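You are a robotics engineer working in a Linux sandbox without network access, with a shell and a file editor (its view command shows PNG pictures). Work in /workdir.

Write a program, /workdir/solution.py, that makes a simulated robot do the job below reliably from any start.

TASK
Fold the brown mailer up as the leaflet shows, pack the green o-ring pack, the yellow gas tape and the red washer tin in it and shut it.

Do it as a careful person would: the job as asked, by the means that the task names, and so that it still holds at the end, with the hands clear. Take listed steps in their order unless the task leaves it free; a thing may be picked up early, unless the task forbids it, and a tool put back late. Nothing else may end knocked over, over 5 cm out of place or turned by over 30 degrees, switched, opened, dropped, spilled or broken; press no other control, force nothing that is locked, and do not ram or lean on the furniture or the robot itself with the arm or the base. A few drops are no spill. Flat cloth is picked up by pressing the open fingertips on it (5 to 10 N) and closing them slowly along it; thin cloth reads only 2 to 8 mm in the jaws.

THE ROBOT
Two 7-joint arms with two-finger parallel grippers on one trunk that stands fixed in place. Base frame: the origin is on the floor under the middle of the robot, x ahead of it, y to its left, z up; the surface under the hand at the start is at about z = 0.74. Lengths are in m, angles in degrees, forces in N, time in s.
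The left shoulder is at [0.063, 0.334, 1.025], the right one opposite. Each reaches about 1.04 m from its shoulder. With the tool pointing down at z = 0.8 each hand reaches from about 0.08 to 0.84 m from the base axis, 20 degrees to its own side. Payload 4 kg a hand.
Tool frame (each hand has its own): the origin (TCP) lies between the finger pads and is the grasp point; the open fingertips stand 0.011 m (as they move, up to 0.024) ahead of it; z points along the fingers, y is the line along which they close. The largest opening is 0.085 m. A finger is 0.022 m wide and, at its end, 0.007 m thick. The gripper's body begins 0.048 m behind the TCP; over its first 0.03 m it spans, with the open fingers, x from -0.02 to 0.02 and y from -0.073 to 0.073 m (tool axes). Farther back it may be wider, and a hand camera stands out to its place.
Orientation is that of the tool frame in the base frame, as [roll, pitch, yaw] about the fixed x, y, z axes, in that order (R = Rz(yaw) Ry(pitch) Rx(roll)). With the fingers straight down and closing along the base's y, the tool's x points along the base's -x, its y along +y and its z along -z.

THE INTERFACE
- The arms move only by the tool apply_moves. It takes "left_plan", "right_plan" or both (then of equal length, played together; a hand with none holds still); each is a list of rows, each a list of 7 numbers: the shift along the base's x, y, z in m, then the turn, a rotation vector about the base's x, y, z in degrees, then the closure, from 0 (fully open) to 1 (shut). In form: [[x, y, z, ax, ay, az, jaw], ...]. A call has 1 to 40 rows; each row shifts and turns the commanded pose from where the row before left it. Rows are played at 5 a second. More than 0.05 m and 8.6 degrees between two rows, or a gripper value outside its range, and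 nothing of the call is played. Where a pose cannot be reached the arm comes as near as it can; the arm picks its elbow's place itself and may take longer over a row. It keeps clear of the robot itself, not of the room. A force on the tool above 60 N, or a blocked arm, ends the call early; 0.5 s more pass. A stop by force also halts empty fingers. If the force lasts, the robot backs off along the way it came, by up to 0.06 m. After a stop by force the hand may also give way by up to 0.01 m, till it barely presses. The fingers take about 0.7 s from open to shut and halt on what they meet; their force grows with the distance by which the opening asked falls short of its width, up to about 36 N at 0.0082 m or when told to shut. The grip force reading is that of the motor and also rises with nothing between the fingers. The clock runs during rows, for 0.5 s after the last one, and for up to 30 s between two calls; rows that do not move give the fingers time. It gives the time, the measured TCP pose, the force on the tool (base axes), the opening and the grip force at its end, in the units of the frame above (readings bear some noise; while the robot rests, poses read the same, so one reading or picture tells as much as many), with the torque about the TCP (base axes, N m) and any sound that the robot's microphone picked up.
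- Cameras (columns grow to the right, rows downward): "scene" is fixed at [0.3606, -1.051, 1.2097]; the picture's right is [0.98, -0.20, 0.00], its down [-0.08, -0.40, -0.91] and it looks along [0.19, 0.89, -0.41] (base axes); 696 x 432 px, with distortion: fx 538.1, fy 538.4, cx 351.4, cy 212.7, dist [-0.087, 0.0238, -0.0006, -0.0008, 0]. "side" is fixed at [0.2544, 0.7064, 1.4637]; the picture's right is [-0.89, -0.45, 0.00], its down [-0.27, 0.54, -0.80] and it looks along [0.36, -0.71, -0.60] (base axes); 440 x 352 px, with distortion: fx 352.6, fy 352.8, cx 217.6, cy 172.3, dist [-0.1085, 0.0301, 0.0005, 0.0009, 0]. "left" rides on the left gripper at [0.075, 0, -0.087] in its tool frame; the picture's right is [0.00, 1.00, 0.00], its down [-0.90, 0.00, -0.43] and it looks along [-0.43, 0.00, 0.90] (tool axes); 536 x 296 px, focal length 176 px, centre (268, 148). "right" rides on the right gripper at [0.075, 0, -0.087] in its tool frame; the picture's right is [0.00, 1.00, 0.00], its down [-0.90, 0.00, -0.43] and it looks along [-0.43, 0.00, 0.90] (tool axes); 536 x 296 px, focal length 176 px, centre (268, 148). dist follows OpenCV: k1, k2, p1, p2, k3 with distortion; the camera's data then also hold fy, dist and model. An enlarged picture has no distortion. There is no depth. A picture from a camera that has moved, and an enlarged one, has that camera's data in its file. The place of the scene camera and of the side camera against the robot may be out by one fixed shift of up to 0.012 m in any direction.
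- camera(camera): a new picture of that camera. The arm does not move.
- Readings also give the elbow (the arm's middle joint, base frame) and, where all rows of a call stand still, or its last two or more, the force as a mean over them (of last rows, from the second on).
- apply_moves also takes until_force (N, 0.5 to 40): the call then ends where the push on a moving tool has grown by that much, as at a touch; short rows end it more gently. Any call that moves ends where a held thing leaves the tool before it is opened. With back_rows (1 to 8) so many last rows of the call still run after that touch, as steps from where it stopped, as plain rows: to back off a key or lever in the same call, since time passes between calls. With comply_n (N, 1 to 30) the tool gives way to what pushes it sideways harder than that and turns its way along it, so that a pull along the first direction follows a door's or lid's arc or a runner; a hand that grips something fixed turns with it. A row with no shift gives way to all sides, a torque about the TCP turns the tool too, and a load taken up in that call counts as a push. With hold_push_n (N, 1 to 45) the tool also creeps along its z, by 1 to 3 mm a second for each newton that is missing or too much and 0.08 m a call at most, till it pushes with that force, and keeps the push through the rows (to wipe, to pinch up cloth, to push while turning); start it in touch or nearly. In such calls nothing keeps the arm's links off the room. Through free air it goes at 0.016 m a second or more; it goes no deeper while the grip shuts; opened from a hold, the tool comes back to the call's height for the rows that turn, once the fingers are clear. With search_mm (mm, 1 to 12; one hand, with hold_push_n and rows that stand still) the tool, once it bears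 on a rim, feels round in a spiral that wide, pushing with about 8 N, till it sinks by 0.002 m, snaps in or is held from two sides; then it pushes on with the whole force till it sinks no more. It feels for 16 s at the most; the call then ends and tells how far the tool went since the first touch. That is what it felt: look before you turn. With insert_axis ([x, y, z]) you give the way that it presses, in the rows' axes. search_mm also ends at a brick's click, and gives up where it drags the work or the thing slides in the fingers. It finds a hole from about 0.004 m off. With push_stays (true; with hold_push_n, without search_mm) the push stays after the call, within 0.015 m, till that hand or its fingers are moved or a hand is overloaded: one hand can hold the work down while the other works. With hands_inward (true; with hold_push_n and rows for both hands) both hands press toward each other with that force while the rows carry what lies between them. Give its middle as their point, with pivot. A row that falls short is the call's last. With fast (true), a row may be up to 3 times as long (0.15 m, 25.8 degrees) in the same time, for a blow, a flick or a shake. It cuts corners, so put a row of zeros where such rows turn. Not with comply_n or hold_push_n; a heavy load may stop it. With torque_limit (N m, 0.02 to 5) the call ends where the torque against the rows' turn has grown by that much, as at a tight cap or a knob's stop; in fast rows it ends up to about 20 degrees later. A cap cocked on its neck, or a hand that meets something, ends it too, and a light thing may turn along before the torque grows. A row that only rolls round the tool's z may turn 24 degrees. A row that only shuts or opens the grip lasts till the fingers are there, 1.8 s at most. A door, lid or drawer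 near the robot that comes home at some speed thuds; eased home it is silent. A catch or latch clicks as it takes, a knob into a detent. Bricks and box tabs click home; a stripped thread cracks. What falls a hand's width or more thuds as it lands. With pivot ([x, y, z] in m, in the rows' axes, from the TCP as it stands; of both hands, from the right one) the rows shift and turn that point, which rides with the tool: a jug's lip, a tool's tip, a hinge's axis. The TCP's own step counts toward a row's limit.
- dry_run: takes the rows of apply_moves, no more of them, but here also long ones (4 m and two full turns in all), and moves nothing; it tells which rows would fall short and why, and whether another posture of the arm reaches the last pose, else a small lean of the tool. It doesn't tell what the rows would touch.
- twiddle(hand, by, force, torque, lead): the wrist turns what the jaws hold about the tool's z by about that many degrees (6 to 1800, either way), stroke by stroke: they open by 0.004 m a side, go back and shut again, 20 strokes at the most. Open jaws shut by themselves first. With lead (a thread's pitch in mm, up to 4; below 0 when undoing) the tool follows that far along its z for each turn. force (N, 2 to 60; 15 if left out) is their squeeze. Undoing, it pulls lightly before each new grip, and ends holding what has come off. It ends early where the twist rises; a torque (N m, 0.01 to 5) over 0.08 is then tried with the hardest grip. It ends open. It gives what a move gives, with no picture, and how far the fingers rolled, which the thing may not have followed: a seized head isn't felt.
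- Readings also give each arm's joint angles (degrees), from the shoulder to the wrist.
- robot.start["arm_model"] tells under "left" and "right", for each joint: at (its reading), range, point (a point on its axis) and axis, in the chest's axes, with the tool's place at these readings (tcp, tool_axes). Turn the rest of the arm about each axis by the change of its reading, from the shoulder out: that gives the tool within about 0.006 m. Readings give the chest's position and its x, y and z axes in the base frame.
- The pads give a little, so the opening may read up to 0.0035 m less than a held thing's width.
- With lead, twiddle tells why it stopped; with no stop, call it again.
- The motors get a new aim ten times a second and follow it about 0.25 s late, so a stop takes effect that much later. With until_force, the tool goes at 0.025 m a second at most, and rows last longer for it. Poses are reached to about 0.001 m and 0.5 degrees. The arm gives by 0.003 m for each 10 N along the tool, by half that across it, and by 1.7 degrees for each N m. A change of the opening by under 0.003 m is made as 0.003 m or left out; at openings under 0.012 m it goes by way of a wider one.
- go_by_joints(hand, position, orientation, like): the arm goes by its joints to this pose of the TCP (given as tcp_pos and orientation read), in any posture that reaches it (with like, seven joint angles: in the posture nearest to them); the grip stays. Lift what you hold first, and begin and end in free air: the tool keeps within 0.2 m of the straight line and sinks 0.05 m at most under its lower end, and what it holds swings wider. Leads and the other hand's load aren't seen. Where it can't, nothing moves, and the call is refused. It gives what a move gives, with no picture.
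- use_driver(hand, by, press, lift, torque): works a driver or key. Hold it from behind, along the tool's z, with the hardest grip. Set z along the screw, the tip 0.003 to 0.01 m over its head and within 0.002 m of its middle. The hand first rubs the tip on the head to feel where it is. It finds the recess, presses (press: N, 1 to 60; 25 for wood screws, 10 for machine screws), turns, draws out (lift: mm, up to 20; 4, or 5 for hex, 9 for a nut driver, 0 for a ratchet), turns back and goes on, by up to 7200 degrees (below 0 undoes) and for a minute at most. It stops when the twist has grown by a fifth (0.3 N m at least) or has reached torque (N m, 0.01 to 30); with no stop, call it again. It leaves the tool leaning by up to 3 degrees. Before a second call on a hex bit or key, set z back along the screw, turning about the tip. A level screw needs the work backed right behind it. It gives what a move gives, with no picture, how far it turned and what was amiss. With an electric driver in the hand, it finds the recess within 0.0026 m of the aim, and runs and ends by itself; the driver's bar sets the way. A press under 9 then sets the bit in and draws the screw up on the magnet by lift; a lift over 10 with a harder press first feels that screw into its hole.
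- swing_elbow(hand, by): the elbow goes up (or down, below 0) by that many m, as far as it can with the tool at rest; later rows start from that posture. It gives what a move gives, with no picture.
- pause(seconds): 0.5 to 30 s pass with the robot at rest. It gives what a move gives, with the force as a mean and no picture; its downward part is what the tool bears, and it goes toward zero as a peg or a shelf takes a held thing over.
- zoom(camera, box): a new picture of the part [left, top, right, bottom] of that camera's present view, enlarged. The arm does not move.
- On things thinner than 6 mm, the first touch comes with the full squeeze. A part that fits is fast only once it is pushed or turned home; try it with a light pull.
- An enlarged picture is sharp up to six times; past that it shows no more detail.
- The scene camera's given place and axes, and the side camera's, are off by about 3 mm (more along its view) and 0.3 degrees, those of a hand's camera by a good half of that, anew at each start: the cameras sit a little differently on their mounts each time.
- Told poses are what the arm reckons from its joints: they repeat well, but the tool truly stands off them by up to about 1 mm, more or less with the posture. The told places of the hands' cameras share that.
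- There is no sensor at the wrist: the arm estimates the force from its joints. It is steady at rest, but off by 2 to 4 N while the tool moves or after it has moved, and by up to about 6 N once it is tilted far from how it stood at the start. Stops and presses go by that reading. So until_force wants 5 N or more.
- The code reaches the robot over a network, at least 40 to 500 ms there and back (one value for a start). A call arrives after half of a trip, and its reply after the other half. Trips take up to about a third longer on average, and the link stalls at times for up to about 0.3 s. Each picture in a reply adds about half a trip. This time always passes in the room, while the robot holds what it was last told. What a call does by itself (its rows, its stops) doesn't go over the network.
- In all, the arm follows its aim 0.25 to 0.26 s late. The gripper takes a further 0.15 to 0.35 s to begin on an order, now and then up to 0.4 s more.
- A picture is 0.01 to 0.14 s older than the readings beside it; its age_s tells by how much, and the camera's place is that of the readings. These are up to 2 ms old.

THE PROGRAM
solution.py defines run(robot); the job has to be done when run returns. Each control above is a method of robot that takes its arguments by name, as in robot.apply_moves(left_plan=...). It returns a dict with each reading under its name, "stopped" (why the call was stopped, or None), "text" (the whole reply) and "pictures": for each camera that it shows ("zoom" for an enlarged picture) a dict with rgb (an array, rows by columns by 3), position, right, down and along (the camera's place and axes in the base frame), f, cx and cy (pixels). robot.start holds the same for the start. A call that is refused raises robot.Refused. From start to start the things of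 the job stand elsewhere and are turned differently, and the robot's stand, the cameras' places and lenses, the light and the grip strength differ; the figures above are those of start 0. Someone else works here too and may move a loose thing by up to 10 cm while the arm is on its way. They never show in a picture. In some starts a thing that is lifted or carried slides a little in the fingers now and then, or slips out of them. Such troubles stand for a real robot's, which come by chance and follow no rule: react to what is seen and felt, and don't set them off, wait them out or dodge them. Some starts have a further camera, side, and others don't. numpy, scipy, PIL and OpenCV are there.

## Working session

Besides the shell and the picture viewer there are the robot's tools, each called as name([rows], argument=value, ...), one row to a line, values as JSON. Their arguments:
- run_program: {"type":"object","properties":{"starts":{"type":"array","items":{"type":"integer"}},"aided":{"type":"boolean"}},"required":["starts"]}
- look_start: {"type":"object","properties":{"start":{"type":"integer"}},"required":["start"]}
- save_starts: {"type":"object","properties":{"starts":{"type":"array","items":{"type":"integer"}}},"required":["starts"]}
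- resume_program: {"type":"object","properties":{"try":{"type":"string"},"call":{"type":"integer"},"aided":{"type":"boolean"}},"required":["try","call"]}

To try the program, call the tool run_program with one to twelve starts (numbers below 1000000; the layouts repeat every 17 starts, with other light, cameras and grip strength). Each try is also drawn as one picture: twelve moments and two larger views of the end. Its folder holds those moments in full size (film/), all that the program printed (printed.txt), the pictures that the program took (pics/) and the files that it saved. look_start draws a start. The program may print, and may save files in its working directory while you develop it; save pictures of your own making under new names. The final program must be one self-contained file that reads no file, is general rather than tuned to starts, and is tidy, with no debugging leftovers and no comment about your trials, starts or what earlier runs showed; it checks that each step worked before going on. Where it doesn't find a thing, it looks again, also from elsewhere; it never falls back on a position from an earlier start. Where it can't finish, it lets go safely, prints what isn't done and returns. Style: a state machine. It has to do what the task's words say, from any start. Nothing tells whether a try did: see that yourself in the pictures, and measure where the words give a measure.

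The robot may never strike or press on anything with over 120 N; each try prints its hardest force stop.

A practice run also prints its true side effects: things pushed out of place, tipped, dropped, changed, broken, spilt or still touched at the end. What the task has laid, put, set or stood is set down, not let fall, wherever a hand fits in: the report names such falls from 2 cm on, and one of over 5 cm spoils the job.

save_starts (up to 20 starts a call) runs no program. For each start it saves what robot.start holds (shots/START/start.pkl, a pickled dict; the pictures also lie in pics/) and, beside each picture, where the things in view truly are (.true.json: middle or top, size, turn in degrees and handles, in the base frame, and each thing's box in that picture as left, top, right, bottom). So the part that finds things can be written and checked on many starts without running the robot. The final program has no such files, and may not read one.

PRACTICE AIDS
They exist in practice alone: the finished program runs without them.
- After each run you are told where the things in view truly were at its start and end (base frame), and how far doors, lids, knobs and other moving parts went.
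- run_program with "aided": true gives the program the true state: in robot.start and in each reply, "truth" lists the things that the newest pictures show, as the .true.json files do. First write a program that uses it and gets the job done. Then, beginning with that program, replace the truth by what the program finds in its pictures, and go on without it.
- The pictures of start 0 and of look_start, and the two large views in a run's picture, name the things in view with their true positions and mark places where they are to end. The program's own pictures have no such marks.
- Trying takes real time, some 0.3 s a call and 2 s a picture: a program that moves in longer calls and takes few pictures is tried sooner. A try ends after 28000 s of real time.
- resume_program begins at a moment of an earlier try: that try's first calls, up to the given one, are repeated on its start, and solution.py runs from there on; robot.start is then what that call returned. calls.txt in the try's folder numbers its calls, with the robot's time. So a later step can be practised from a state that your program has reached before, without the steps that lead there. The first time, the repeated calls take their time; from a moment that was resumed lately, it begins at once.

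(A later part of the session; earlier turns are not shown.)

```bash
cd /workdir; ls; ls src dev; wc -l src/*.py dev/*.py; cat src/a_head.py src/b_model.py
```

```text
__pycache__
dev
pics
runs
shots
solution.py
src
start0
dev:
b.py
debug.py
e1.py
e2.py
e3.py
kin.py
lib.py
lib0.py
lib1.py
lib2.py
m.sh
mk.sh
off.py
ortho.py
p.sh
q.sh
steps.py
t1.py
t2.py
t3.py
v.py
x1.py

src:
a_head.py
b_model.py
c_vision.py
d_rig.py
e_job.py
   86 src/a_head.py
  120 src/b_model.py
  314 src/c_vision.py
  227 src/d_rig.py
  570 src/e_job.py
   12 dev/b.py
  101 dev/debug.py
   25 dev/e1.py
   21 dev/e2.py
    4 dev/e3.py
   42 dev/kin.py
   24 dev/lib.py
   94 dev/lib0.py
   27 dev/lib1.py
   36 dev/lib2.py
   21 dev/off.py
   14 dev/ortho.py
  165 dev/steps.py
   14 dev/t1.py
   13 dev/t2.py
    6 dev/t3.py
   10 dev/v.py
   15 dev/x1.py
 1961 total
"""Fold a roll-end mailer up from its flat blank, pack three things in it and shut it.

Lengths are in mm and angles in degrees; only the class Rig speaks to the robot, in metres.
The mailer's frame has its origin on the table under the middle of the floor panel, u to the
right, v towards the lid and w up. Moves are written for the right hand on the right half of
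the mailer and mirrored for the left. The states of the job are the methods of the class Job.
"""
import re
from collections import namedtuple

import cv2
import numpy as np
from scipy.spatial.transform import Rotation

TABLE = 740.0
RIGHT, LEFT = 1, -1
SIDES = (RIGHT, LEFT)
FRONT, BACK = -1, 1
HAND = {RIGHT: "right", LEFT: "left"}
END = {FRONT: "front", BACK: "back"}


class Setback(Exception):
    """A step did not work; the job looks again and decides anew."""


# --------------------------------------------------------------------------------- geometry

def vec(*values):
    return np.array(values, float)


def unit(v):
    return v / np.linalg.norm(v, axis=-1, keepdims=True)


def cos_sin(angle):
    return np.cos(np.radians(angle)), np.sin(np.radians(angle))


def wrap(angle):
    return (angle + 180.0) % 360.0 - 180.0


def turn(axis, angle):
    return Rotation.from_rotvec(np.asarray(axis, float) * angle, degrees=True).as_matrix()


def turn_between(a, b):
    """Rotation vector, in degrees, that takes orientation a to orientation b."""
    return Rotation.from_matrix(b @ a.T).as_rotvec(degrees=True)


def nearest_rotation(m):
    u, _, vt = np.linalg.svd(m)
    return u @ vt


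def steps(first, last, most):
    """Evenly spaced values after first up to last, no further apart than most."""
    return np.linspace(first, last, int(np.ceil(abs(last - first) / most)) + 1)[1:]


X, Y, Z = np.eye(3)


class Place:
    """A frame on the table top."""

    def __init__(self, x, y, yaw):
        self.x, self.y, self.yaw = float(x), float(y), float(yaw)
        self.origin = vec(x, y, TABLE)
        self.axes = turn(Z, yaw)

    def to_base(self, points):
        return np.asarray(points, float) @ self.axes.T + self.origin

    def from_base(self, points):
        return (np.asarray(points, float) - self.origin) @ self.axes

    def moved(self, dx, dy, dyaw):
        return Place(self.x + dx, self.y + dy, self.yaw + dyaw)

    def offset_to(self, other):
        return vec(other.x - self.x, other.y - self.y, wrap(other.yaw - self.yaw))


# ------------------------------------------------------------------------------- the mailer

CARD = 2.8
HALF = CARD / 2
Panel = namedtuple("Panel", "parent outline edges")


def blank_panels():
    """The panels of the flat blank, parents first. Each outline begins with its crease;
    edges tells for each of its sides whether it is that crease (h), cut (c) or neither."""
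    panels = {
        "floor": Panel(None, [(-98, -59), (98, -59), (98, 59), (-98, 59)], "----"),
        "front wall": Panel("floor", [(-95.5, -59), (95.5, -59), (95.5, -127.7), (11, -127.7),
                                      (-11, -127.7), (-95.5, -127.7)], "h-c-c-"),
        "back wall": Panel("floor", [(-95.5, 59), (95.5, 59), (95.5, 128), (-95.5, 128)], "h---"),
        "lid": Panel("back wall", [(-87, 128), (87, 128), (87, 242), (-87, 242)], "h---"),
        "tuck": Panel("lid", [(-83, 242), (83, 242), (82, 288), (77, 300), (65, 305), (-65, 305),
                              (-77, 300), (-82, 288)], "hccccccc"),
    }
    ear = [(95.5, 62), (95.5, 126.5), (126, 124.5), (150, 110.5), (150, 66), (146, 62)]
    for side, hand in HAND.items():
        half = {
            "front ear": Panel("front wall", [(u, -v) for u, v in ear], "hccc-c"),
            "back ear": Panel("back wall", ear, "hccc-c"),
            "outer": Panel("floor", [(98, -60.5), (98, 60.5), (167, 60.5), (167, -60.5)], "hc-c"),
            "top": Panel(hand + " outer", [(167, -57), (167, 57), (174, 57), (174, -57)], "h---"),
            "inner": Panel(hand + " top", [(174, -56.7), (174, 56.7), (239.5, 54), (239.5, 42),
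                                           (239.5, 21), (239.5, -21), (239.5, -42), (239.5, -54)],
                           "hcc-c-cc"),
            "wing": Panel("lid", [(87, 131), (87, 235), (146, 215.5), (146, 179), (130, 160),
                                  (116, 145), (99, 133.5)], "hcccccc"),
        }
        for name, (parent, outline, edges) in half.items():
            panels[f"{hand} {name}"] = Panel(parent, [(side * u, v) for u, v in outline], edges)
    return {name: p._replace(outline=np.c_[p.outline, np.full(len(p.outline), HALF)])
            for name, p in panels.items()}


PANELS = blank_panels()
NAMES = list(PANELS)
PARENT = np.array([NAMES.index(p.parent or "floor") for p in PANELS.values()])


def outward_sides(outline):
    """Outward normals of a convex outline's sides, in its plane."""
    normals = unit(np.cross(np.roll(outline, -1, 0) - outline, Z))
    return normals * np.sign(np.sum(normals * (outline - outline.mean(0)), 1))[:, None]


OUTWARD = [outward_sides(p.outline) for p in PANELS.values()]
Marks = namedtuple("Marks", "panel point along outward crease")


def edge_marks(spacing=9.0):
    """Points along every crease and cut edge of the blank, by which it is seen."""
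    marks = []
    for index, panel in enumerate(PANELS.values()):
        ends = np.roll(panel.outline, -1, 0)
        for a, b, outward, kind in zip(panel.outline, ends, OUTWARD[index], panel.edges):
            count = 0 if kind == "-" else int(np.linalg.norm(b - a) / spacing)
            marks += [(index, a + (b - a) * (k + 0.5) / count, unit(b - a), outward, kind == "h")
                      for k in range(count)]
    return Marks(*map(np.array, zip(*marks)))


MARKS = edge_marks()


class Mailer:
    """Where the mailer is and how far each crease is bent."""

    def __init__(self, place, bends=None):
        self.place = place
        self.bends = bends or dict.fromkeys(NAMES, 0.0)

    def changed(self, shift=(0, 0, 0), bends=()):
        return Mailer(self.place.moved(*shift), {**self.bends, **dict(bends)})

    def frames(self):
        """Rotation and shift of each panel from the flat blank into the base frame."""
        rots, shifts = [self.place.axes], [self.place.origin]
        for index in range(1, len(NAMES)):
            hinge = PANELS[NAMES[index]].outline[0]
            bend = turn(np.cross(Z, OUTWARD[index][0]), self.bends[NAMES[index]])
            rot, shift = rots[PARENT[index]], shifts[PARENT[index]]
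            rots.append(rot @ bend)
            shifts.append(shift + rot @ (hinge - bend @ hinge))
        return np.array(rots), np.array(shifts)

    def locate(self, panels, points):
        rots, shifts = self.frames()
        return np.einsum("nij,nj->ni", rots[panels], points) + shifts[panels]

    def marks_seen_from(self, eye):
        """Panel, point in the blank and direction of the marks that no panel hides from eye.
        The points are moved onto that face or corner of the card which shows the edge."""
        rots, shifts = self.frames()
        eyes = np.einsum("nji,nj->ni", rots, eye - shifts)
        own, parent = MARKS.panel, PARENT[MARKS.panel]
        sight = eyes[own] - MARKS.point
        facing = np.sign(sight[:, 2])
        lift = Z * (facing * (np.sum(sight * MARKS.outward, 1) < 0))[:, None]
        parent_up = np.einsum("nji,nj->ni", rots[own], rots[parent][:, :, 2])
        inside = np.where((facing > 0) & (eyes[parent, 2] > HALF), 1.0, -1.0)
        corner = inside[:, None] * (Z + parent_up) / np.maximum(1 + parent_up[:, 2:], 0.7)
        points = MARKS.point + HALF * np.where(MARKS.crease[:, None], corner, lift)

        base = np.einsum("nij,nj->ni", rots[own], points) + shifts[own]
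        seen = np.ones(len(own), bool)
        for index, panel in enumerate(PANELS.values()):
            start = (base - shifts[index]) @ rots[index]
            ray = unit(eyes[index] - start)
            reach = (HALF - start[:, 2]) / np.where(np.abs(ray[:, 2]) < 1e-6, 1e-6, ray[:, 2])
            hit = start + ray * reach[:, None]
            beyond = hit @ OUTWARD[index].T - np.sum(panel.outline * OUTWARD[index], 1)
            touching = (own == index) | (MARKS.crease & (parent == index))
            seen &= (reach < 0.5) | (beyond.max(1) > np.where(touching, -1.5, 1.0))
        return own[seen], points[seen], MARKS.along[seen]
```

```bash
cd /workdir; cat src/c_vision.py
```

```text
# ----------------------------------------------------------------------------------- seeing

DIRECTIONS = 16
CHANCE = 0.4
MOUNT_SPREAD = vec(1.5, 1.5, 2.0, 0.17, 0.17, 0.17)


def blur(image, sigma):
    return cv2.GaussianBlur(image, (0, 0), sigma)


def disc(diameter):
    return cv2.getStructuringElement(cv2.MORPH_ELLIPSE, (int(diameter) | 1,) * 2)


class View:
    """A picture of a hand's camera. mount is that camera's error of place and aim as far as
    it is known; blockers are balls (x, y, z, radius) that stand for the hands in view."""

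    def __init__(self, side, picture, mount, blockers):
        self.side, self.mount, self.blockers = side, mount, blockers
        self.logs = np.log(np.asarray(picture["rgb"], np.float32) + 12)
        self.height, self.width = self.logs.shape[:2]
        self.eye = 1000 * np.array(picture["position"], float)
        self.axes = nearest_rotation(np.c_[picture["right"], picture["down"], picture["along"]])
        self.focal, self.centre = picture["f"], vec(picture["cx"], picture["cy"]) - 0.5
        self.edges = self.scale = None

    def project(self, points):
        seen = ((points - self.eye) @ self.axes - self.mount[:3]) @ turn(self.mount[3:], 1)
        return self.centre + self.focal * seen[..., :2] / np.maximum(seen[..., 2:], 1)

    def clear(self, points):
        """Which of the points are in the picture and not behind a hand."""
        pixels = self.project(points)
        inside = np.all((pixels > 4) & (pixels < (self.width - 5, self.height - 5)), 1)
        sight, balls = points - self.eye, self.blockers[:, :3] - self.eye
        share = np.clip(sight @ balls.T / np.sum(sight ** 2, 1)[:, None], 0, 1)
        apart = np.linalg.norm(share[..., None] * sight[:, None] - balls, axis=2)
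        return inside & np.all(apart > self.blockers[:, 3], 1)

    def find_edges(self, target):
        """How strong an edge or a line each pixel shows, for each direction."""
        self.scale = self.focal / ((target - self.eye) @ self.axes[:, 2])
        across = max(0.9, 1.2 * self.scale)
        ys, xs = np.mgrid[-12:13, -12:13]
        red, green, blue = cv2.split(self.logs)
        channels = ((red + green + blue) / 3 / 0.05, ((red + green) / 2 - blue) / 0.05)
        self.edges = np.zeros((DIRECTIONS, self.height, self.width), np.float32)
        for k, (c, s) in enumerate(zip(*cos_sin(np.arange(DIRECTIONS) * 180 / DIRECTIONS))):
            n, t = (ys * c - xs * s) / across, (xs * c + ys * s) / (3.3 * across)
            bell = np.exp(-(n ** 2 + t ** 2) / 2)
            line = (n ** 2 - np.sum(n ** 2 * bell) / bell.sum()) * bell
            for kernel in (n * bell, line):
                kernel = (2 * kernel / np.abs(kernel).sum()).astype(np.float32)
                self.edges[k] += sum(cv2.filter2D(channel, -1, kernel) ** 2 for channel in channels)

    def edge_votes(self, pixels, directions, smooth=False):
        """From 0 to 1, how well edges of these directions show at these pixels."""
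        layer = np.round(np.arctan2(directions[..., 1], directions[..., 0]) / np.pi * DIRECTIONS)
        xs = np.clip(pixels[..., 0], 0, self.width - 1)
        ys = np.clip(pixels[..., 1], 0, self.height - 1) + layer % DIRECTIONS * self.height
        strength = cv2.remap(self.edges.reshape(-1, self.width), np.atleast_2d(xs).astype(np.float32),
                             np.atleast_2d(ys).astype(np.float32), cv2.INTER_LINEAR)
        return strength / (1 + strength)

    def from_above(self, grid, height):
        """The picture's log colours on a level grid (xs, ys), and where it shows that grid."""
        points = np.dstack([*np.meshgrid(*grid, indexing="ij"),
                            np.full((len(grid[0]), len(grid[1])), TABLE + height)])
        pixels = self.project(points).astype(np.float32)
        shown = np.all((pixels > 0) & (pixels < (self.width - 1, self.height - 1)), 2)
        return cv2.remap(self.logs, pixels, None, cv2.INTER_LINEAR), shown


def visible_marks(mailer, view, names=None):
    """Panels and blank points of the marks that view shows, their pixels and directions."""
    panels, points, along = mailer.marks_seen_from(view.eye)
    base = mailer.locate(panels, points)
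    pixels = view.project(base)
    directions = view.project(mailer.locate(panels, points + along)) - pixels
    keep = view.clear(base) & (np.linalg.norm(directions, axis=1) > 0.3 * view.scale)
    if names is not None:
        keep &= np.isin(panels, [NAMES.index(name) for name in names])
    return panels[keep], points[keep], pixels[keep], unit(directions[keep])


def support(mailer, views, names=None):
    """The votes of all visible marks (of the named panels) for this state of the mailer."""
    votes = [np.zeros(0)]
    for view in views:
        _, _, pixels, directions = visible_marks(mailer, view, names)
        if len(pixels):
            votes.append(view.edge_votes(pixels, directions)[0])
    return np.concatenate(votes)


def search_place(mailer, views, reach, swing, names=None):
    """The mailer where its edges show best, up to reach and swing from where it was."""
    spacing = max(2.0, reach / 20)
    shifts = np.arange(-reach, reach + 0.1, spacing)
    shifts = np.stack(np.meshgrid(shifts, shifts, 0.0), -1).reshape(-1, 1, 3)
    best = []
    for dyaw in np.arange(-swing, swing + 0.1, spacing / 2):
        turned, score = mailer.changed((0, 0, dyaw)), np.zeros(len(shifts))
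        for view in views:
            panels, points, _, directions = visible_marks(turned, view, names)
            if len(panels):
                pixels = view.project(turned.locate(panels, points) + shifts)
                score += np.sum(view.edge_votes(pixels, directions) - CHANCE, 1)
        best.append((score.max(), *shifts[score.argmax(), 0, :2], dyaw))
    return mailer.changed(max(best)[1:])


def hanging_on(name):
    """This panel and all that it carries."""
    names = [name]
    for other, panel in PANELS.items():
        if panel.parent in names:
            names.append(other)
    return names


def search_bend(mailer, views, name, low, high):
    """The mailer with this crease bent as it shows best."""
    angles = np.arange(low, high + 0.1, 2.0)
    scores = [np.sum(support(mailer.changed(bends={name: angle}), views, hanging_on(name)) - CHANCE)
              for angle in angles]
    return mailer.changed(bends={name: angles[np.argmax(scores)]})


def nearest_edges(mailer, view, reach):
    """For the visible marks: how far (mm) the picture's edge lies beside each, and how surely."""
    panels, points, pixels, directions = visible_marks(mailer, view)
    normals = directions @ np.array([[0, 1.0], [-1, 0]])
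    if not len(panels):
        return panels, points, normals, np.zeros(0), np.zeros(0)
    offsets, spacing = np.linspace(-reach, reach, 25, retstep=True)
    votes = view.edge_votes(pixels[:, None] + normals[:, None] * offsets[:, None] * view.scale,
                            directions[:, None])
    left, middle, right = votes[:, :-2], votes[:, 1:-1], votes[:, 2:]
    worth = middle * (middle > left) * (middle >= right) * np.exp(-(offsets[1:-1] / reach) ** 2)
    pick = np.arange(len(votes)), worth.argmax(1)
    between = (right - left)[pick] / np.maximum(2 * (2 * middle - left - right)[pick], 1e-9)
    found = offsets[1:-1][pick[1]] + spacing * np.clip(between, -0.5, 0.5)
    return panels, points, normals, found, worth[pick] ** 2


def refine(mailer, views, names=(), mounts=()):
    """Fits the place, the named bends and the given mounts (in place) to the edges in view."""
    def beside(state, view, panels, points, normals):
        return np.sum(view.project(state.locate(panels, points)) * normals, 1) / view.scale

    names, free = list(names), 3 + len(names)
    for reach in (5.0, 4.0, 3.0, 2.5, 2.5):
        rows, misses, weights = [], [], []
        nudged = [mailer.changed(0.1 * axis) for axis in np.eye(3)]
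        nudged += [mailer.changed(bends={name: mailer.bends[name] + 0.1}) for name in names]
        for view in views:
            *marks, found, sure = nearest_edges(mailer, view, reach)
            now = beside(mailer, view, *marks)
            columns = [beside(state, view, *marks) - now for state in nudged]
            for mount in mounts:
                for k in range(6):
                    mount[k] += 0.1
                    columns.append(beside(mailer, view, *marks) - now)
                    mount[k] -= 0.1
            rows.append(10 * np.array(columns).T)
            misses.append(found)
            weights.append(sure)
        rows, misses, weights = np.vstack(rows), np.concatenate(misses), np.concatenate(weights)
        stiffness = np.concatenate([np.full(free, 0.02), *[(2 / MOUNT_SPREAD) ** 2 for _ in mounts]])
        pull = stiffness * np.concatenate([np.zeros(free), *mounts])
        change = np.zeros(len(stiffness))
        for _ in range(4):
            weighted = rows.T * weights / (1 + ((misses - rows @ change) / (0.3 * reach)) ** 2)
            change = np.linalg.solve(weighted @ rows + np.diag(stiffness), weighted @ misses - pull)
        mailer = mailer.changed(change[:3], {n: mailer.bends[n] + d for n, d in zip(names, change[3:])})
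        for mount, part in zip(mounts, change[free:].reshape(-1, 6)):
            mount += part
    return mailer


def track(mailer, views, unsure):
    """The mailer as views show it, and how well; unsure has the ranges of newly bent creases."""
    loose = {name for crease in unsure for name in hanging_on(crease)}
    steady = [name for name in NAMES if name not in loose]
    fits = []
    for reach, swing in ((20, 5), (110, 24)):
        fit = search_place(mailer, views, reach, swing, steady)
        fit = refine(search_place(fit, views, 8, 2, steady), views)
        for name in NAMES:
            if name in unsure:
                fit = search_bend(fit, views, name, *unsure[name])
        fit = refine(fit, views, [name for name in NAMES if name in unsure or abs(fit.bends[name]) > 5])
        fits.append((fit, support(fit, views).mean()))
        if fits[-1][1] > 0.55:
            break
    return max(fits, key=lambda f: f[1])


def tints(logs, shown):
    """Redness, yellowness and lightness against the table's wood."""
    red, green, blue = cv2.split(logs)
    values = np.dstack([red - green, green - blue, green])
    lit = shown & (green > np.log(70)) & (red > green) & (green > blue + 0.1)
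    return cv2.split(values - np.median(values[lit if lit.any() else ...].reshape(-1, 3), 0))


def brownish(redness, yellowness, lightness):
    """Wood or card."""
    return (np.abs(redness) < 0.22) & (np.abs(redness + yellowness + 0.05) < 0.35) & (lightness > -1.0)


TABLE_GRID = np.arange(100, 1100, 4.0), np.arange(-760, 760, 4.0)


def footprint(place, grid):
    """The flat blank at place as a mask on a level grid."""
    mask = np.zeros((len(grid[0]), len(grid[1])), np.uint8)
    for panel in PANELS.values():
        cells = (place.to_base(panel.outline)[:, :2] - (grid[0][0], grid[1][0])) / np.diff(grid[0][:2])
        cv2.fillConvexPoly(mask, np.int32(16 * cells[:, ::-1]), 1, shift=4)
    return mask


def find_blank(views):
    """The flat blank, by its card being greyer than the wood and then by its edges."""
    greyer = 0
    for view in views:
        logs, shown = view.from_above(TABLE_GRID, CARD)
        redness, yellowness, lightness = tints(logs, shown)
        brown = (shown & brownish(redness, yellowness, lightness)).astype(np.float32)
        colour = yellowness + redness / 2
        around = blur(colour * brown, 15) / (blur(brown, 15) + 1e-3)
        greyer += np.where(brown > 0, np.clip(around - colour, -0.06, 0.06),
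                           -0.03 * (shown & (lightness > -1.3))).astype(np.float32)
    cells = (4.0 * np.arange(-84, 85),) * 2
    guesses = []
    for yaw in range(-180, 180, 3):
        inside = footprint(Place(0, 0, yaw), cells).astype(np.float32)
        score = cv2.filter2D(greyer, -1, inside - blur(inside, 4), borderType=cv2.BORDER_CONSTANT)
        i, j = np.unravel_index(score.argmax(), score.shape)
        guesses.append((score[i, j], TABLE_GRID[0][i], TABLE_GRID[1][j], yaw))
    places = []
    for _, *numbers in sorted(guesses, reverse=True):
        if len(places) < 3 and all(abs(wrap(numbers[2] - p.yaw)) > 10 for p in places):
            places.append(Place(*numbers))
    for view in views:
        view.find_edges(places[0].origin)
    fits = [refine(search_place(Mailer(place), views, 10, 3), views) for place in places]
    return max(fits, key=lambda mailer: np.sum(support(mailer, views) - CHANCE))


def table_map(views):
    """Masks on TABLE_GRID: where there is bare wood or card, and where something else was seen."""
    bare, seen = False, False
    for view in views:
        logs, shown = view.from_above(TABLE_GRID, 0)
        redness, yellowness, lightness = tints(logs, shown)
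        bare = bare | (shown & brownish(redness, yellowness, lightness))
        seen = seen | (shown & (lightness > -1.0))
    bare = cv2.morphologyEx(bare.astype(np.uint8), cv2.MORPH_CLOSE, disc(7)) > 0
    return bare, seen & ~bare


Good = namedtuple("Good", "length width height coloured")
GOODS = {
    "green o-ring pack": Good(70, 44, 16, lambda red, yellow: red < -0.42),
    "yellow gas tape": Good(52, 52, 17, lambda red, yellow: (yellow > 0.4) & (np.abs(red) < 0.25)),
    "red washer tin": Good(48, 48, 16, lambda red, yellow: (red > 0.3) & (yellow < 0.1)),
}
PACK, TAPE, TIN = GOODS


def rim(name):
    """The outline of one of the goods from above, in its own frame."""
    good = GOODS[name]
    if good.length > good.width:
        return np.array([(1, 1, 0), (-1, 1, 0), (-1, -1, 0), (1, -1, 0)]) * vec(*good[:3]) / 2
    return np.c_[(*cos_sin(np.arange(0, 360, 15)), np.zeros(24))] * good.width / 2


def find_good(name, view, floor=0.0):
    """How well (0 to 1) and where view shows one of the goods lying at the height floor."""
    good, middle = GOODS[name], floor + GOODS[name].height / 2
    grid = np.arange(200, 1000, 2.0), np.arange(-720, 720, 2.0)
    logs, shown = view.from_above(grid, middle)
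    redness, yellowness, lightness = tints(logs, shown)
    mask = (shown & good.coloured(redness, yellowness) & (lightness > -1.9)).astype(np.uint8)
    mask = cv2.morphologyEx(mask, cv2.MORPH_CLOSE, disc(5))
    for contour in cv2.findContours(mask, cv2.RETR_LIST, cv2.CHAIN_APPROX_SIMPLE)[0]:
        if cv2.contourArea(contour) < 600:
            cv2.drawContours(mask, [contour], 0, 1, -1)
    mask = cv2.morphologyEx(mask, cv2.MORPH_OPEN, disc(9))
    corner, best = vec(grid[0][0], grid[1][0]), (0.0, None)
    for contour in cv2.findContours(mask, cv2.RETR_EXTERNAL, cv2.CHAIN_APPROX_SIMPLE)[0]:
        blob = cv2.convexHull(np.float32(contour[:, 0, ::-1] * 2 + corner))
        moments = cv2.moments(blob)
        if not 0.4 < moments["m00"] / (good.length * good.width) < 2.2:
            continue
        for yaw in range(0, 180, 2) if good.length > good.width else (0,):
            place = Place(moments["m10"] / moments["m00"], moments["m01"] / moments["m00"], yaw)
            solid = np.vstack([place.to_base(rim(name) + h * Z) for h in (floor, floor + good.height)])
            sight = solid - view.eye
            shadow = view.eye + sight * (TABLE + middle - view.eye[2]) / sight[:, 2:]
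            shadow = cv2.convexHull(np.float32(shadow[:, :2]))
            shared = cv2.intersectConvexConvex(blob, shadow)[0]
            match = shared / (moments["m00"] + cv2.contourArea(shadow) - shared)
            if match > best[0]:
                best = match, place
    return best
```

```bash
cd /workdir; cat src/d_rig.py
```

```text
# -------------------------------------------------------------------------------- the robot

OPEN = 85.0
Pose = namedtuple("Pose", "pos rot gap")


def tip_reach(gap):
    """How far the fingertips stand ahead of the TCP at this opening."""
    return np.sqrt(57.0 ** 2 - (gap / 2 - 5.3) ** 2) - 32.75


def attitude(lean_to, lean, camera):
    """Fingers down with the camera at azimuth camera, the wrist then leant towards lean_to."""
    return turn(turn(Z, lean_to) @ Y, lean) @ turn(Z, camera + 180) @ np.diag([-1.0, 1, -1])


def tip_pose(place, side, point, rot, gap=0.0, finger=0, end=BACK):
    """Pose with the fingertips at point: their middle, or the inner edge of finger +1 or -1
    along the tool's y. Point and rot are mirrored for the left side and for the front end."""
    mirror = np.diag([side, end, 1.0])
    tcp = np.asarray(point, float) - rot @ vec(0, finger * gap / 2, tip_reach(gap))
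    return Pose(place.to_base(mirror @ tcp),
                place.axes @ mirror @ rot @ np.diag([1.0, side * end, 1.0]), gap)


def raised(pose, height):
    return pose._replace(pos=pose.pos + height * Z)


class Arm:
    """Kinematics of one arm, to choose postures and to tell what is within reach."""

    def __init__(self, model, chest):
        self.zero = np.array(model["at"])
        self.low, self.high = np.array(model["range"]).T + [[2], [-2]]
        self.points = 1000 * np.array(model["point"]) + chest
        self.axes = unit(np.array(model["axis"]))
        self.cross = np.array([np.cross(np.eye(3), axis) for axis in self.axes])
        self.tcp = 1000 * np.array(model["tcp"]) + chest
        self.tool = nearest_rotation(np.array(model["tool_axes"]).T)

    def forward(self, joints):
        rot, shift, points, axes = np.eye(3), np.zeros(3), [], []
        for point, axis, cross, c, s in zip(self.points, self.axes, self.cross,
                                            *cos_sin(joints - self.zero)):
            points.append(rot @ point + shift)
            axes.append(rot @ axis)
            bend = np.eye(3) + s * cross + (1 - c) * cross @ cross
            shift, rot = shift + rot @ (point - bend @ point), rot @ bend
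        return rot @ self.tcp + shift, rot @ self.tool, np.array(points), np.array(axes)

    def solve(self, pose, joints, rounds=60):
        """Joint angles near joints for pose, elbow up; also the miss and the elbow's height."""
        joints = np.array(joints, float)
        for k in range(rounds):
            tcp, rot, points, axes = self.forward(joints)
            miss = np.r_[(pose.pos - tcp) / 1000, 0.3 * np.radians(turn_between(rot, pose.rot))]
            jacobian = np.r_[np.cross(axes, tcp - points).T / 1000, 0.3 * axes.T]
            inverse = jacobian.T @ np.linalg.inv(jacobian @ jacobian.T + 1e-4 * np.eye(6))
            wish = np.r_[np.cross(axes[:3], points[3] - points[:3])[:, 2] / 1000, np.zeros(4)]
            wish += 0.6 * (np.exp((self.low - joints) / 8) - np.exp((joints - self.high) / 8))
            wish -= inverse @ (jacobian @ wish)
            change = np.degrees(inverse @ miss + wish * (0.5 if k < rounds - 8 else 0))
            change *= min(1, 15 / max(np.abs(change).max(), 1e-9))
            joints = np.clip(joints + change, self.low, self.high)
        return joints, 1000 * np.linalg.norm(miss), points[3, 2]

    def posture(self, pose, flipped=False):
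        """The best joint angles for pose, with the wrist bent the usual or the other way."""
        wrist = pose.pos - 310 * pose.rot[:, 2] - self.points[1]
        heading = np.degrees(np.arctan2(wrist[1], wrist[0])) * self.axes[0, 2]
        found = []
        for roll in (-100, 0, 100):
            for twist, bend in ((110, -60), (-110, -60)) if flipped else ((0, 70), (0, -40)):
                joints, miss, elbow = self.solve(pose, [heading, 30, 0, 90, twist, bend, roll])
                room = min(np.minimum(joints - self.low, self.high - joints).min(), 28)
                cost = miss - elbow / 500 - room / 50 + 2 * ((joints[5] < 0) != flipped)
                found.append((cost, joints, miss))
        return min(found, key=lambda f: f[0])[1:]


class Rig:
    """Both arms and their cameras."""

    def __init__(self, robot):
        self.robot, self.reading = robot, robot.start
        chest = 1000 * np.array(robot.start["chest position"])
        self.arms = {s: Arm(robot.start["arm_model"][HAND[s]], chest) for s in SIDES}
        self.aim = {s: self.pose(s) for s in SIDES}
        self.mounts = {s: np.zeros(6) for s in SIDES}
        self.lenses = {s: self.lens(s) for s in SIDES}

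    def call(self, name, **arguments):
        try:
            reply = getattr(self.robot, name)(**arguments)
        except self.robot.Refused as refusal:
            raise Setback(f"{name} was refused: {refusal}") from None
        if "left_tcp_pos" in reply:
            self.reading = reply
        return reply

    def read(self, side, name):
        return np.array(self.reading[f"{HAND[side]}_{name}"], float)

    def gap(self, side):
        return 1000 * float(self.read(side, "finger_gap"))

    def pose(self, side):
        rot = Rotation.from_euler("xyz", self.read(side, "orientation"), degrees=True)
        return Pose(1000 * self.read(side, "tcp_pos"), rot.as_matrix(), self.gap(side))

    def lag(self, side):
        """How far the tool stands off its aim, which tells what pushes on it."""
        return self.pose(side).pos - self.aim[side].pos

    def settle(self, side):
        self.aim[side] = self.pose(side)._replace(gap=self.aim[side].gap)

    def interpolate(self, paths, step, swing):
        """The paths of the hands, in step with each other, cut into one pose per row."""
        rows = {side: [] for side in paths}
        last = {side: self.aim[side] for side in paths}
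        for goals in zip(*paths.values()):
            ways = [(side, goal, last[side], turn_between(last[side].rot, goal.rot))
                    for side, goal in zip(paths, goals)]
            count = int(np.ceil(max(max(np.linalg.norm(goal.pos - start.pos) / step,
                                        np.linalg.norm(spin) / swing, 0.5)
                                    for _, goal, start, spin in ways) - 1e-6))
            for side, goal, start, spin in ways:
                rows[side] += [Pose(start.pos + t * (goal.pos - start.pos), turn(spin, t) @ start.rot,
                                    start.gap + t * (goal.gap - start.gap))
                               for t in np.arange(1, count + 1) / count]
                last[side] = goal
        return rows

    def plan(self, side, poses):
        rows, last = [], self.aim[side]
        for pose in poses:
            rows.append([*((pose.pos - last.pos) / 1000), *turn_between(last.rot, pose.rot),
                         np.clip(1 - pose.gap / OPEN, 0, 1)])
            last = pose
        return np.array(rows).tolist()

    def move_both(self, paths, step=40.0, swing=8.0, rest=1, carrying=False, **options):
        """Plays the paths (side: poses) and returns the robot's words about it. A flap that
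        slides out of the fingers stops a call too; then the rest of the path is played."""
        words = ""
        while paths:
            rows = {side: poses + poses[-1:] * rest
                    for side, poses in self.interpolate(paths, step, swing).items()}
            paths = None
            for first in range(0, len(next(iter(rows.values()))), 40):
                part = {side: poses[first:first + 40] for side, poses in rows.items()}
                reply = self.call("apply_moves", **options,
                                  **{HAND[s] + "_plan": self.plan(s, part[s]) for s in part})
                words += reply["text"]
                stop, short = reply["stopped"], "out of reach" in reply["text"]
                row = re.search(r"stopped in row (\d+)", reply["text"])
                played = int(row.group(1)) if stop and row else 40
                for side, poses in part.items():
                    self.aim[side] = poses[:max(played, 1)][-1]
                    if stop or short or "hold_push_n" in options:
                        self.settle(side)
                if short:
                    raise Setback("a pose was out of reach")
                if not stop:
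                    continue
                if "left the tool" in stop and not carrying:
                    paths = {s: poses[first + played - 1:] or poses[-1:] for s, poses in rows.items()}
                    rest = 0
                elif "by as much as was asked" not in stop:
                    raise Setback(stop)
                break
        return words

    def move(self, side, poses, **options):
        return self.move_both({side: poses}, **options)

    def grip(self, side, gap, rest=4, **options):
        return self.move(side, [self.aim[side]._replace(gap=gap)], rest=rest, **options)

    def jump(self, side, pose, joints):
        """Goes by the joints, through free air, to pose in the posture nearest to joints."""
        angles = Rotation.from_matrix(pose.rot).as_euler("xyz", degrees=True)
        reply = self.call("go_by_joints", hand=HAND[side], position=(pose.pos / 1000).tolist(),
                          orientation=angles.tolist(), like=np.asarray(joints).tolist())
        self.settle(side)
        if reply["stopped"]:
            raise Setback(reply["stopped"])

    def blockers(self):
        """Balls (x, y, z, radius) that cover both hands."""
        balls = []
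        for side in SIDES:
            pos, rot, gap = self.pose(side)
            tip, half = tip_reach(gap), gap / 2
            own = [(0, 0, z, 46) for z in range(-95, -340, -40)] + [(0, 0, -62, 30)]
            for s in (1, -1):
                own += [(0, s * (half + 4), tip - back, 16) for back in (8, 20, 32)]
                own += [(0, s * (half + 16), tip - 52, 23), (0, s * (half / 2 + 32), -56, 28)]
            own = np.array(own, float)
            balls.append(np.c_[pos + own[:, :3] @ rot.T, own[:, 3]])
        return np.vstack(balls)

    def view(self, side, around=None):
        """A new picture of that hand's camera, enlarged to the points around if given."""
        if around is None:
            picture = self.call("camera", camera=HAND[side])["pictures"][HAND[side]]
        else:
            lens, (pos, rot, _) = self.lenses[side], self.pose(side)
            seen = ((around - pos) @ rot - lens.eye) @ lens.axes
            pixels = lens.centre + lens.focal * seen[:, :2] / np.maximum(seen[:, 2:], 20)
            size = vec(lens.width, lens.height)
            low, high = np.clip(pixels.min(0) - 10, 0, size), np.clip(pixels.max(0) + 10, 0, size)
            half = size / 2 * np.clip(np.max((high - low) / size), 0.25, 1)
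            middle = np.clip((low + high) / 2, half, size - half)
            box = [int(x) for x in (*(middle - half), *(middle + half))]
            picture = self.call("zoom", camera=HAND[side], box=box)["pictures"]["zoom"]
        return View(side, picture, self.mounts[side], self.blockers())

    def lens(self, side):
        """That hand's camera in the frame of its tool."""
        lens, (pos, rot, _) = self.view(side), self.pose(side)
        lens.eye, lens.axes = (lens.eye - pos) @ rot, rot.T @ lens.axes
        return lens
```

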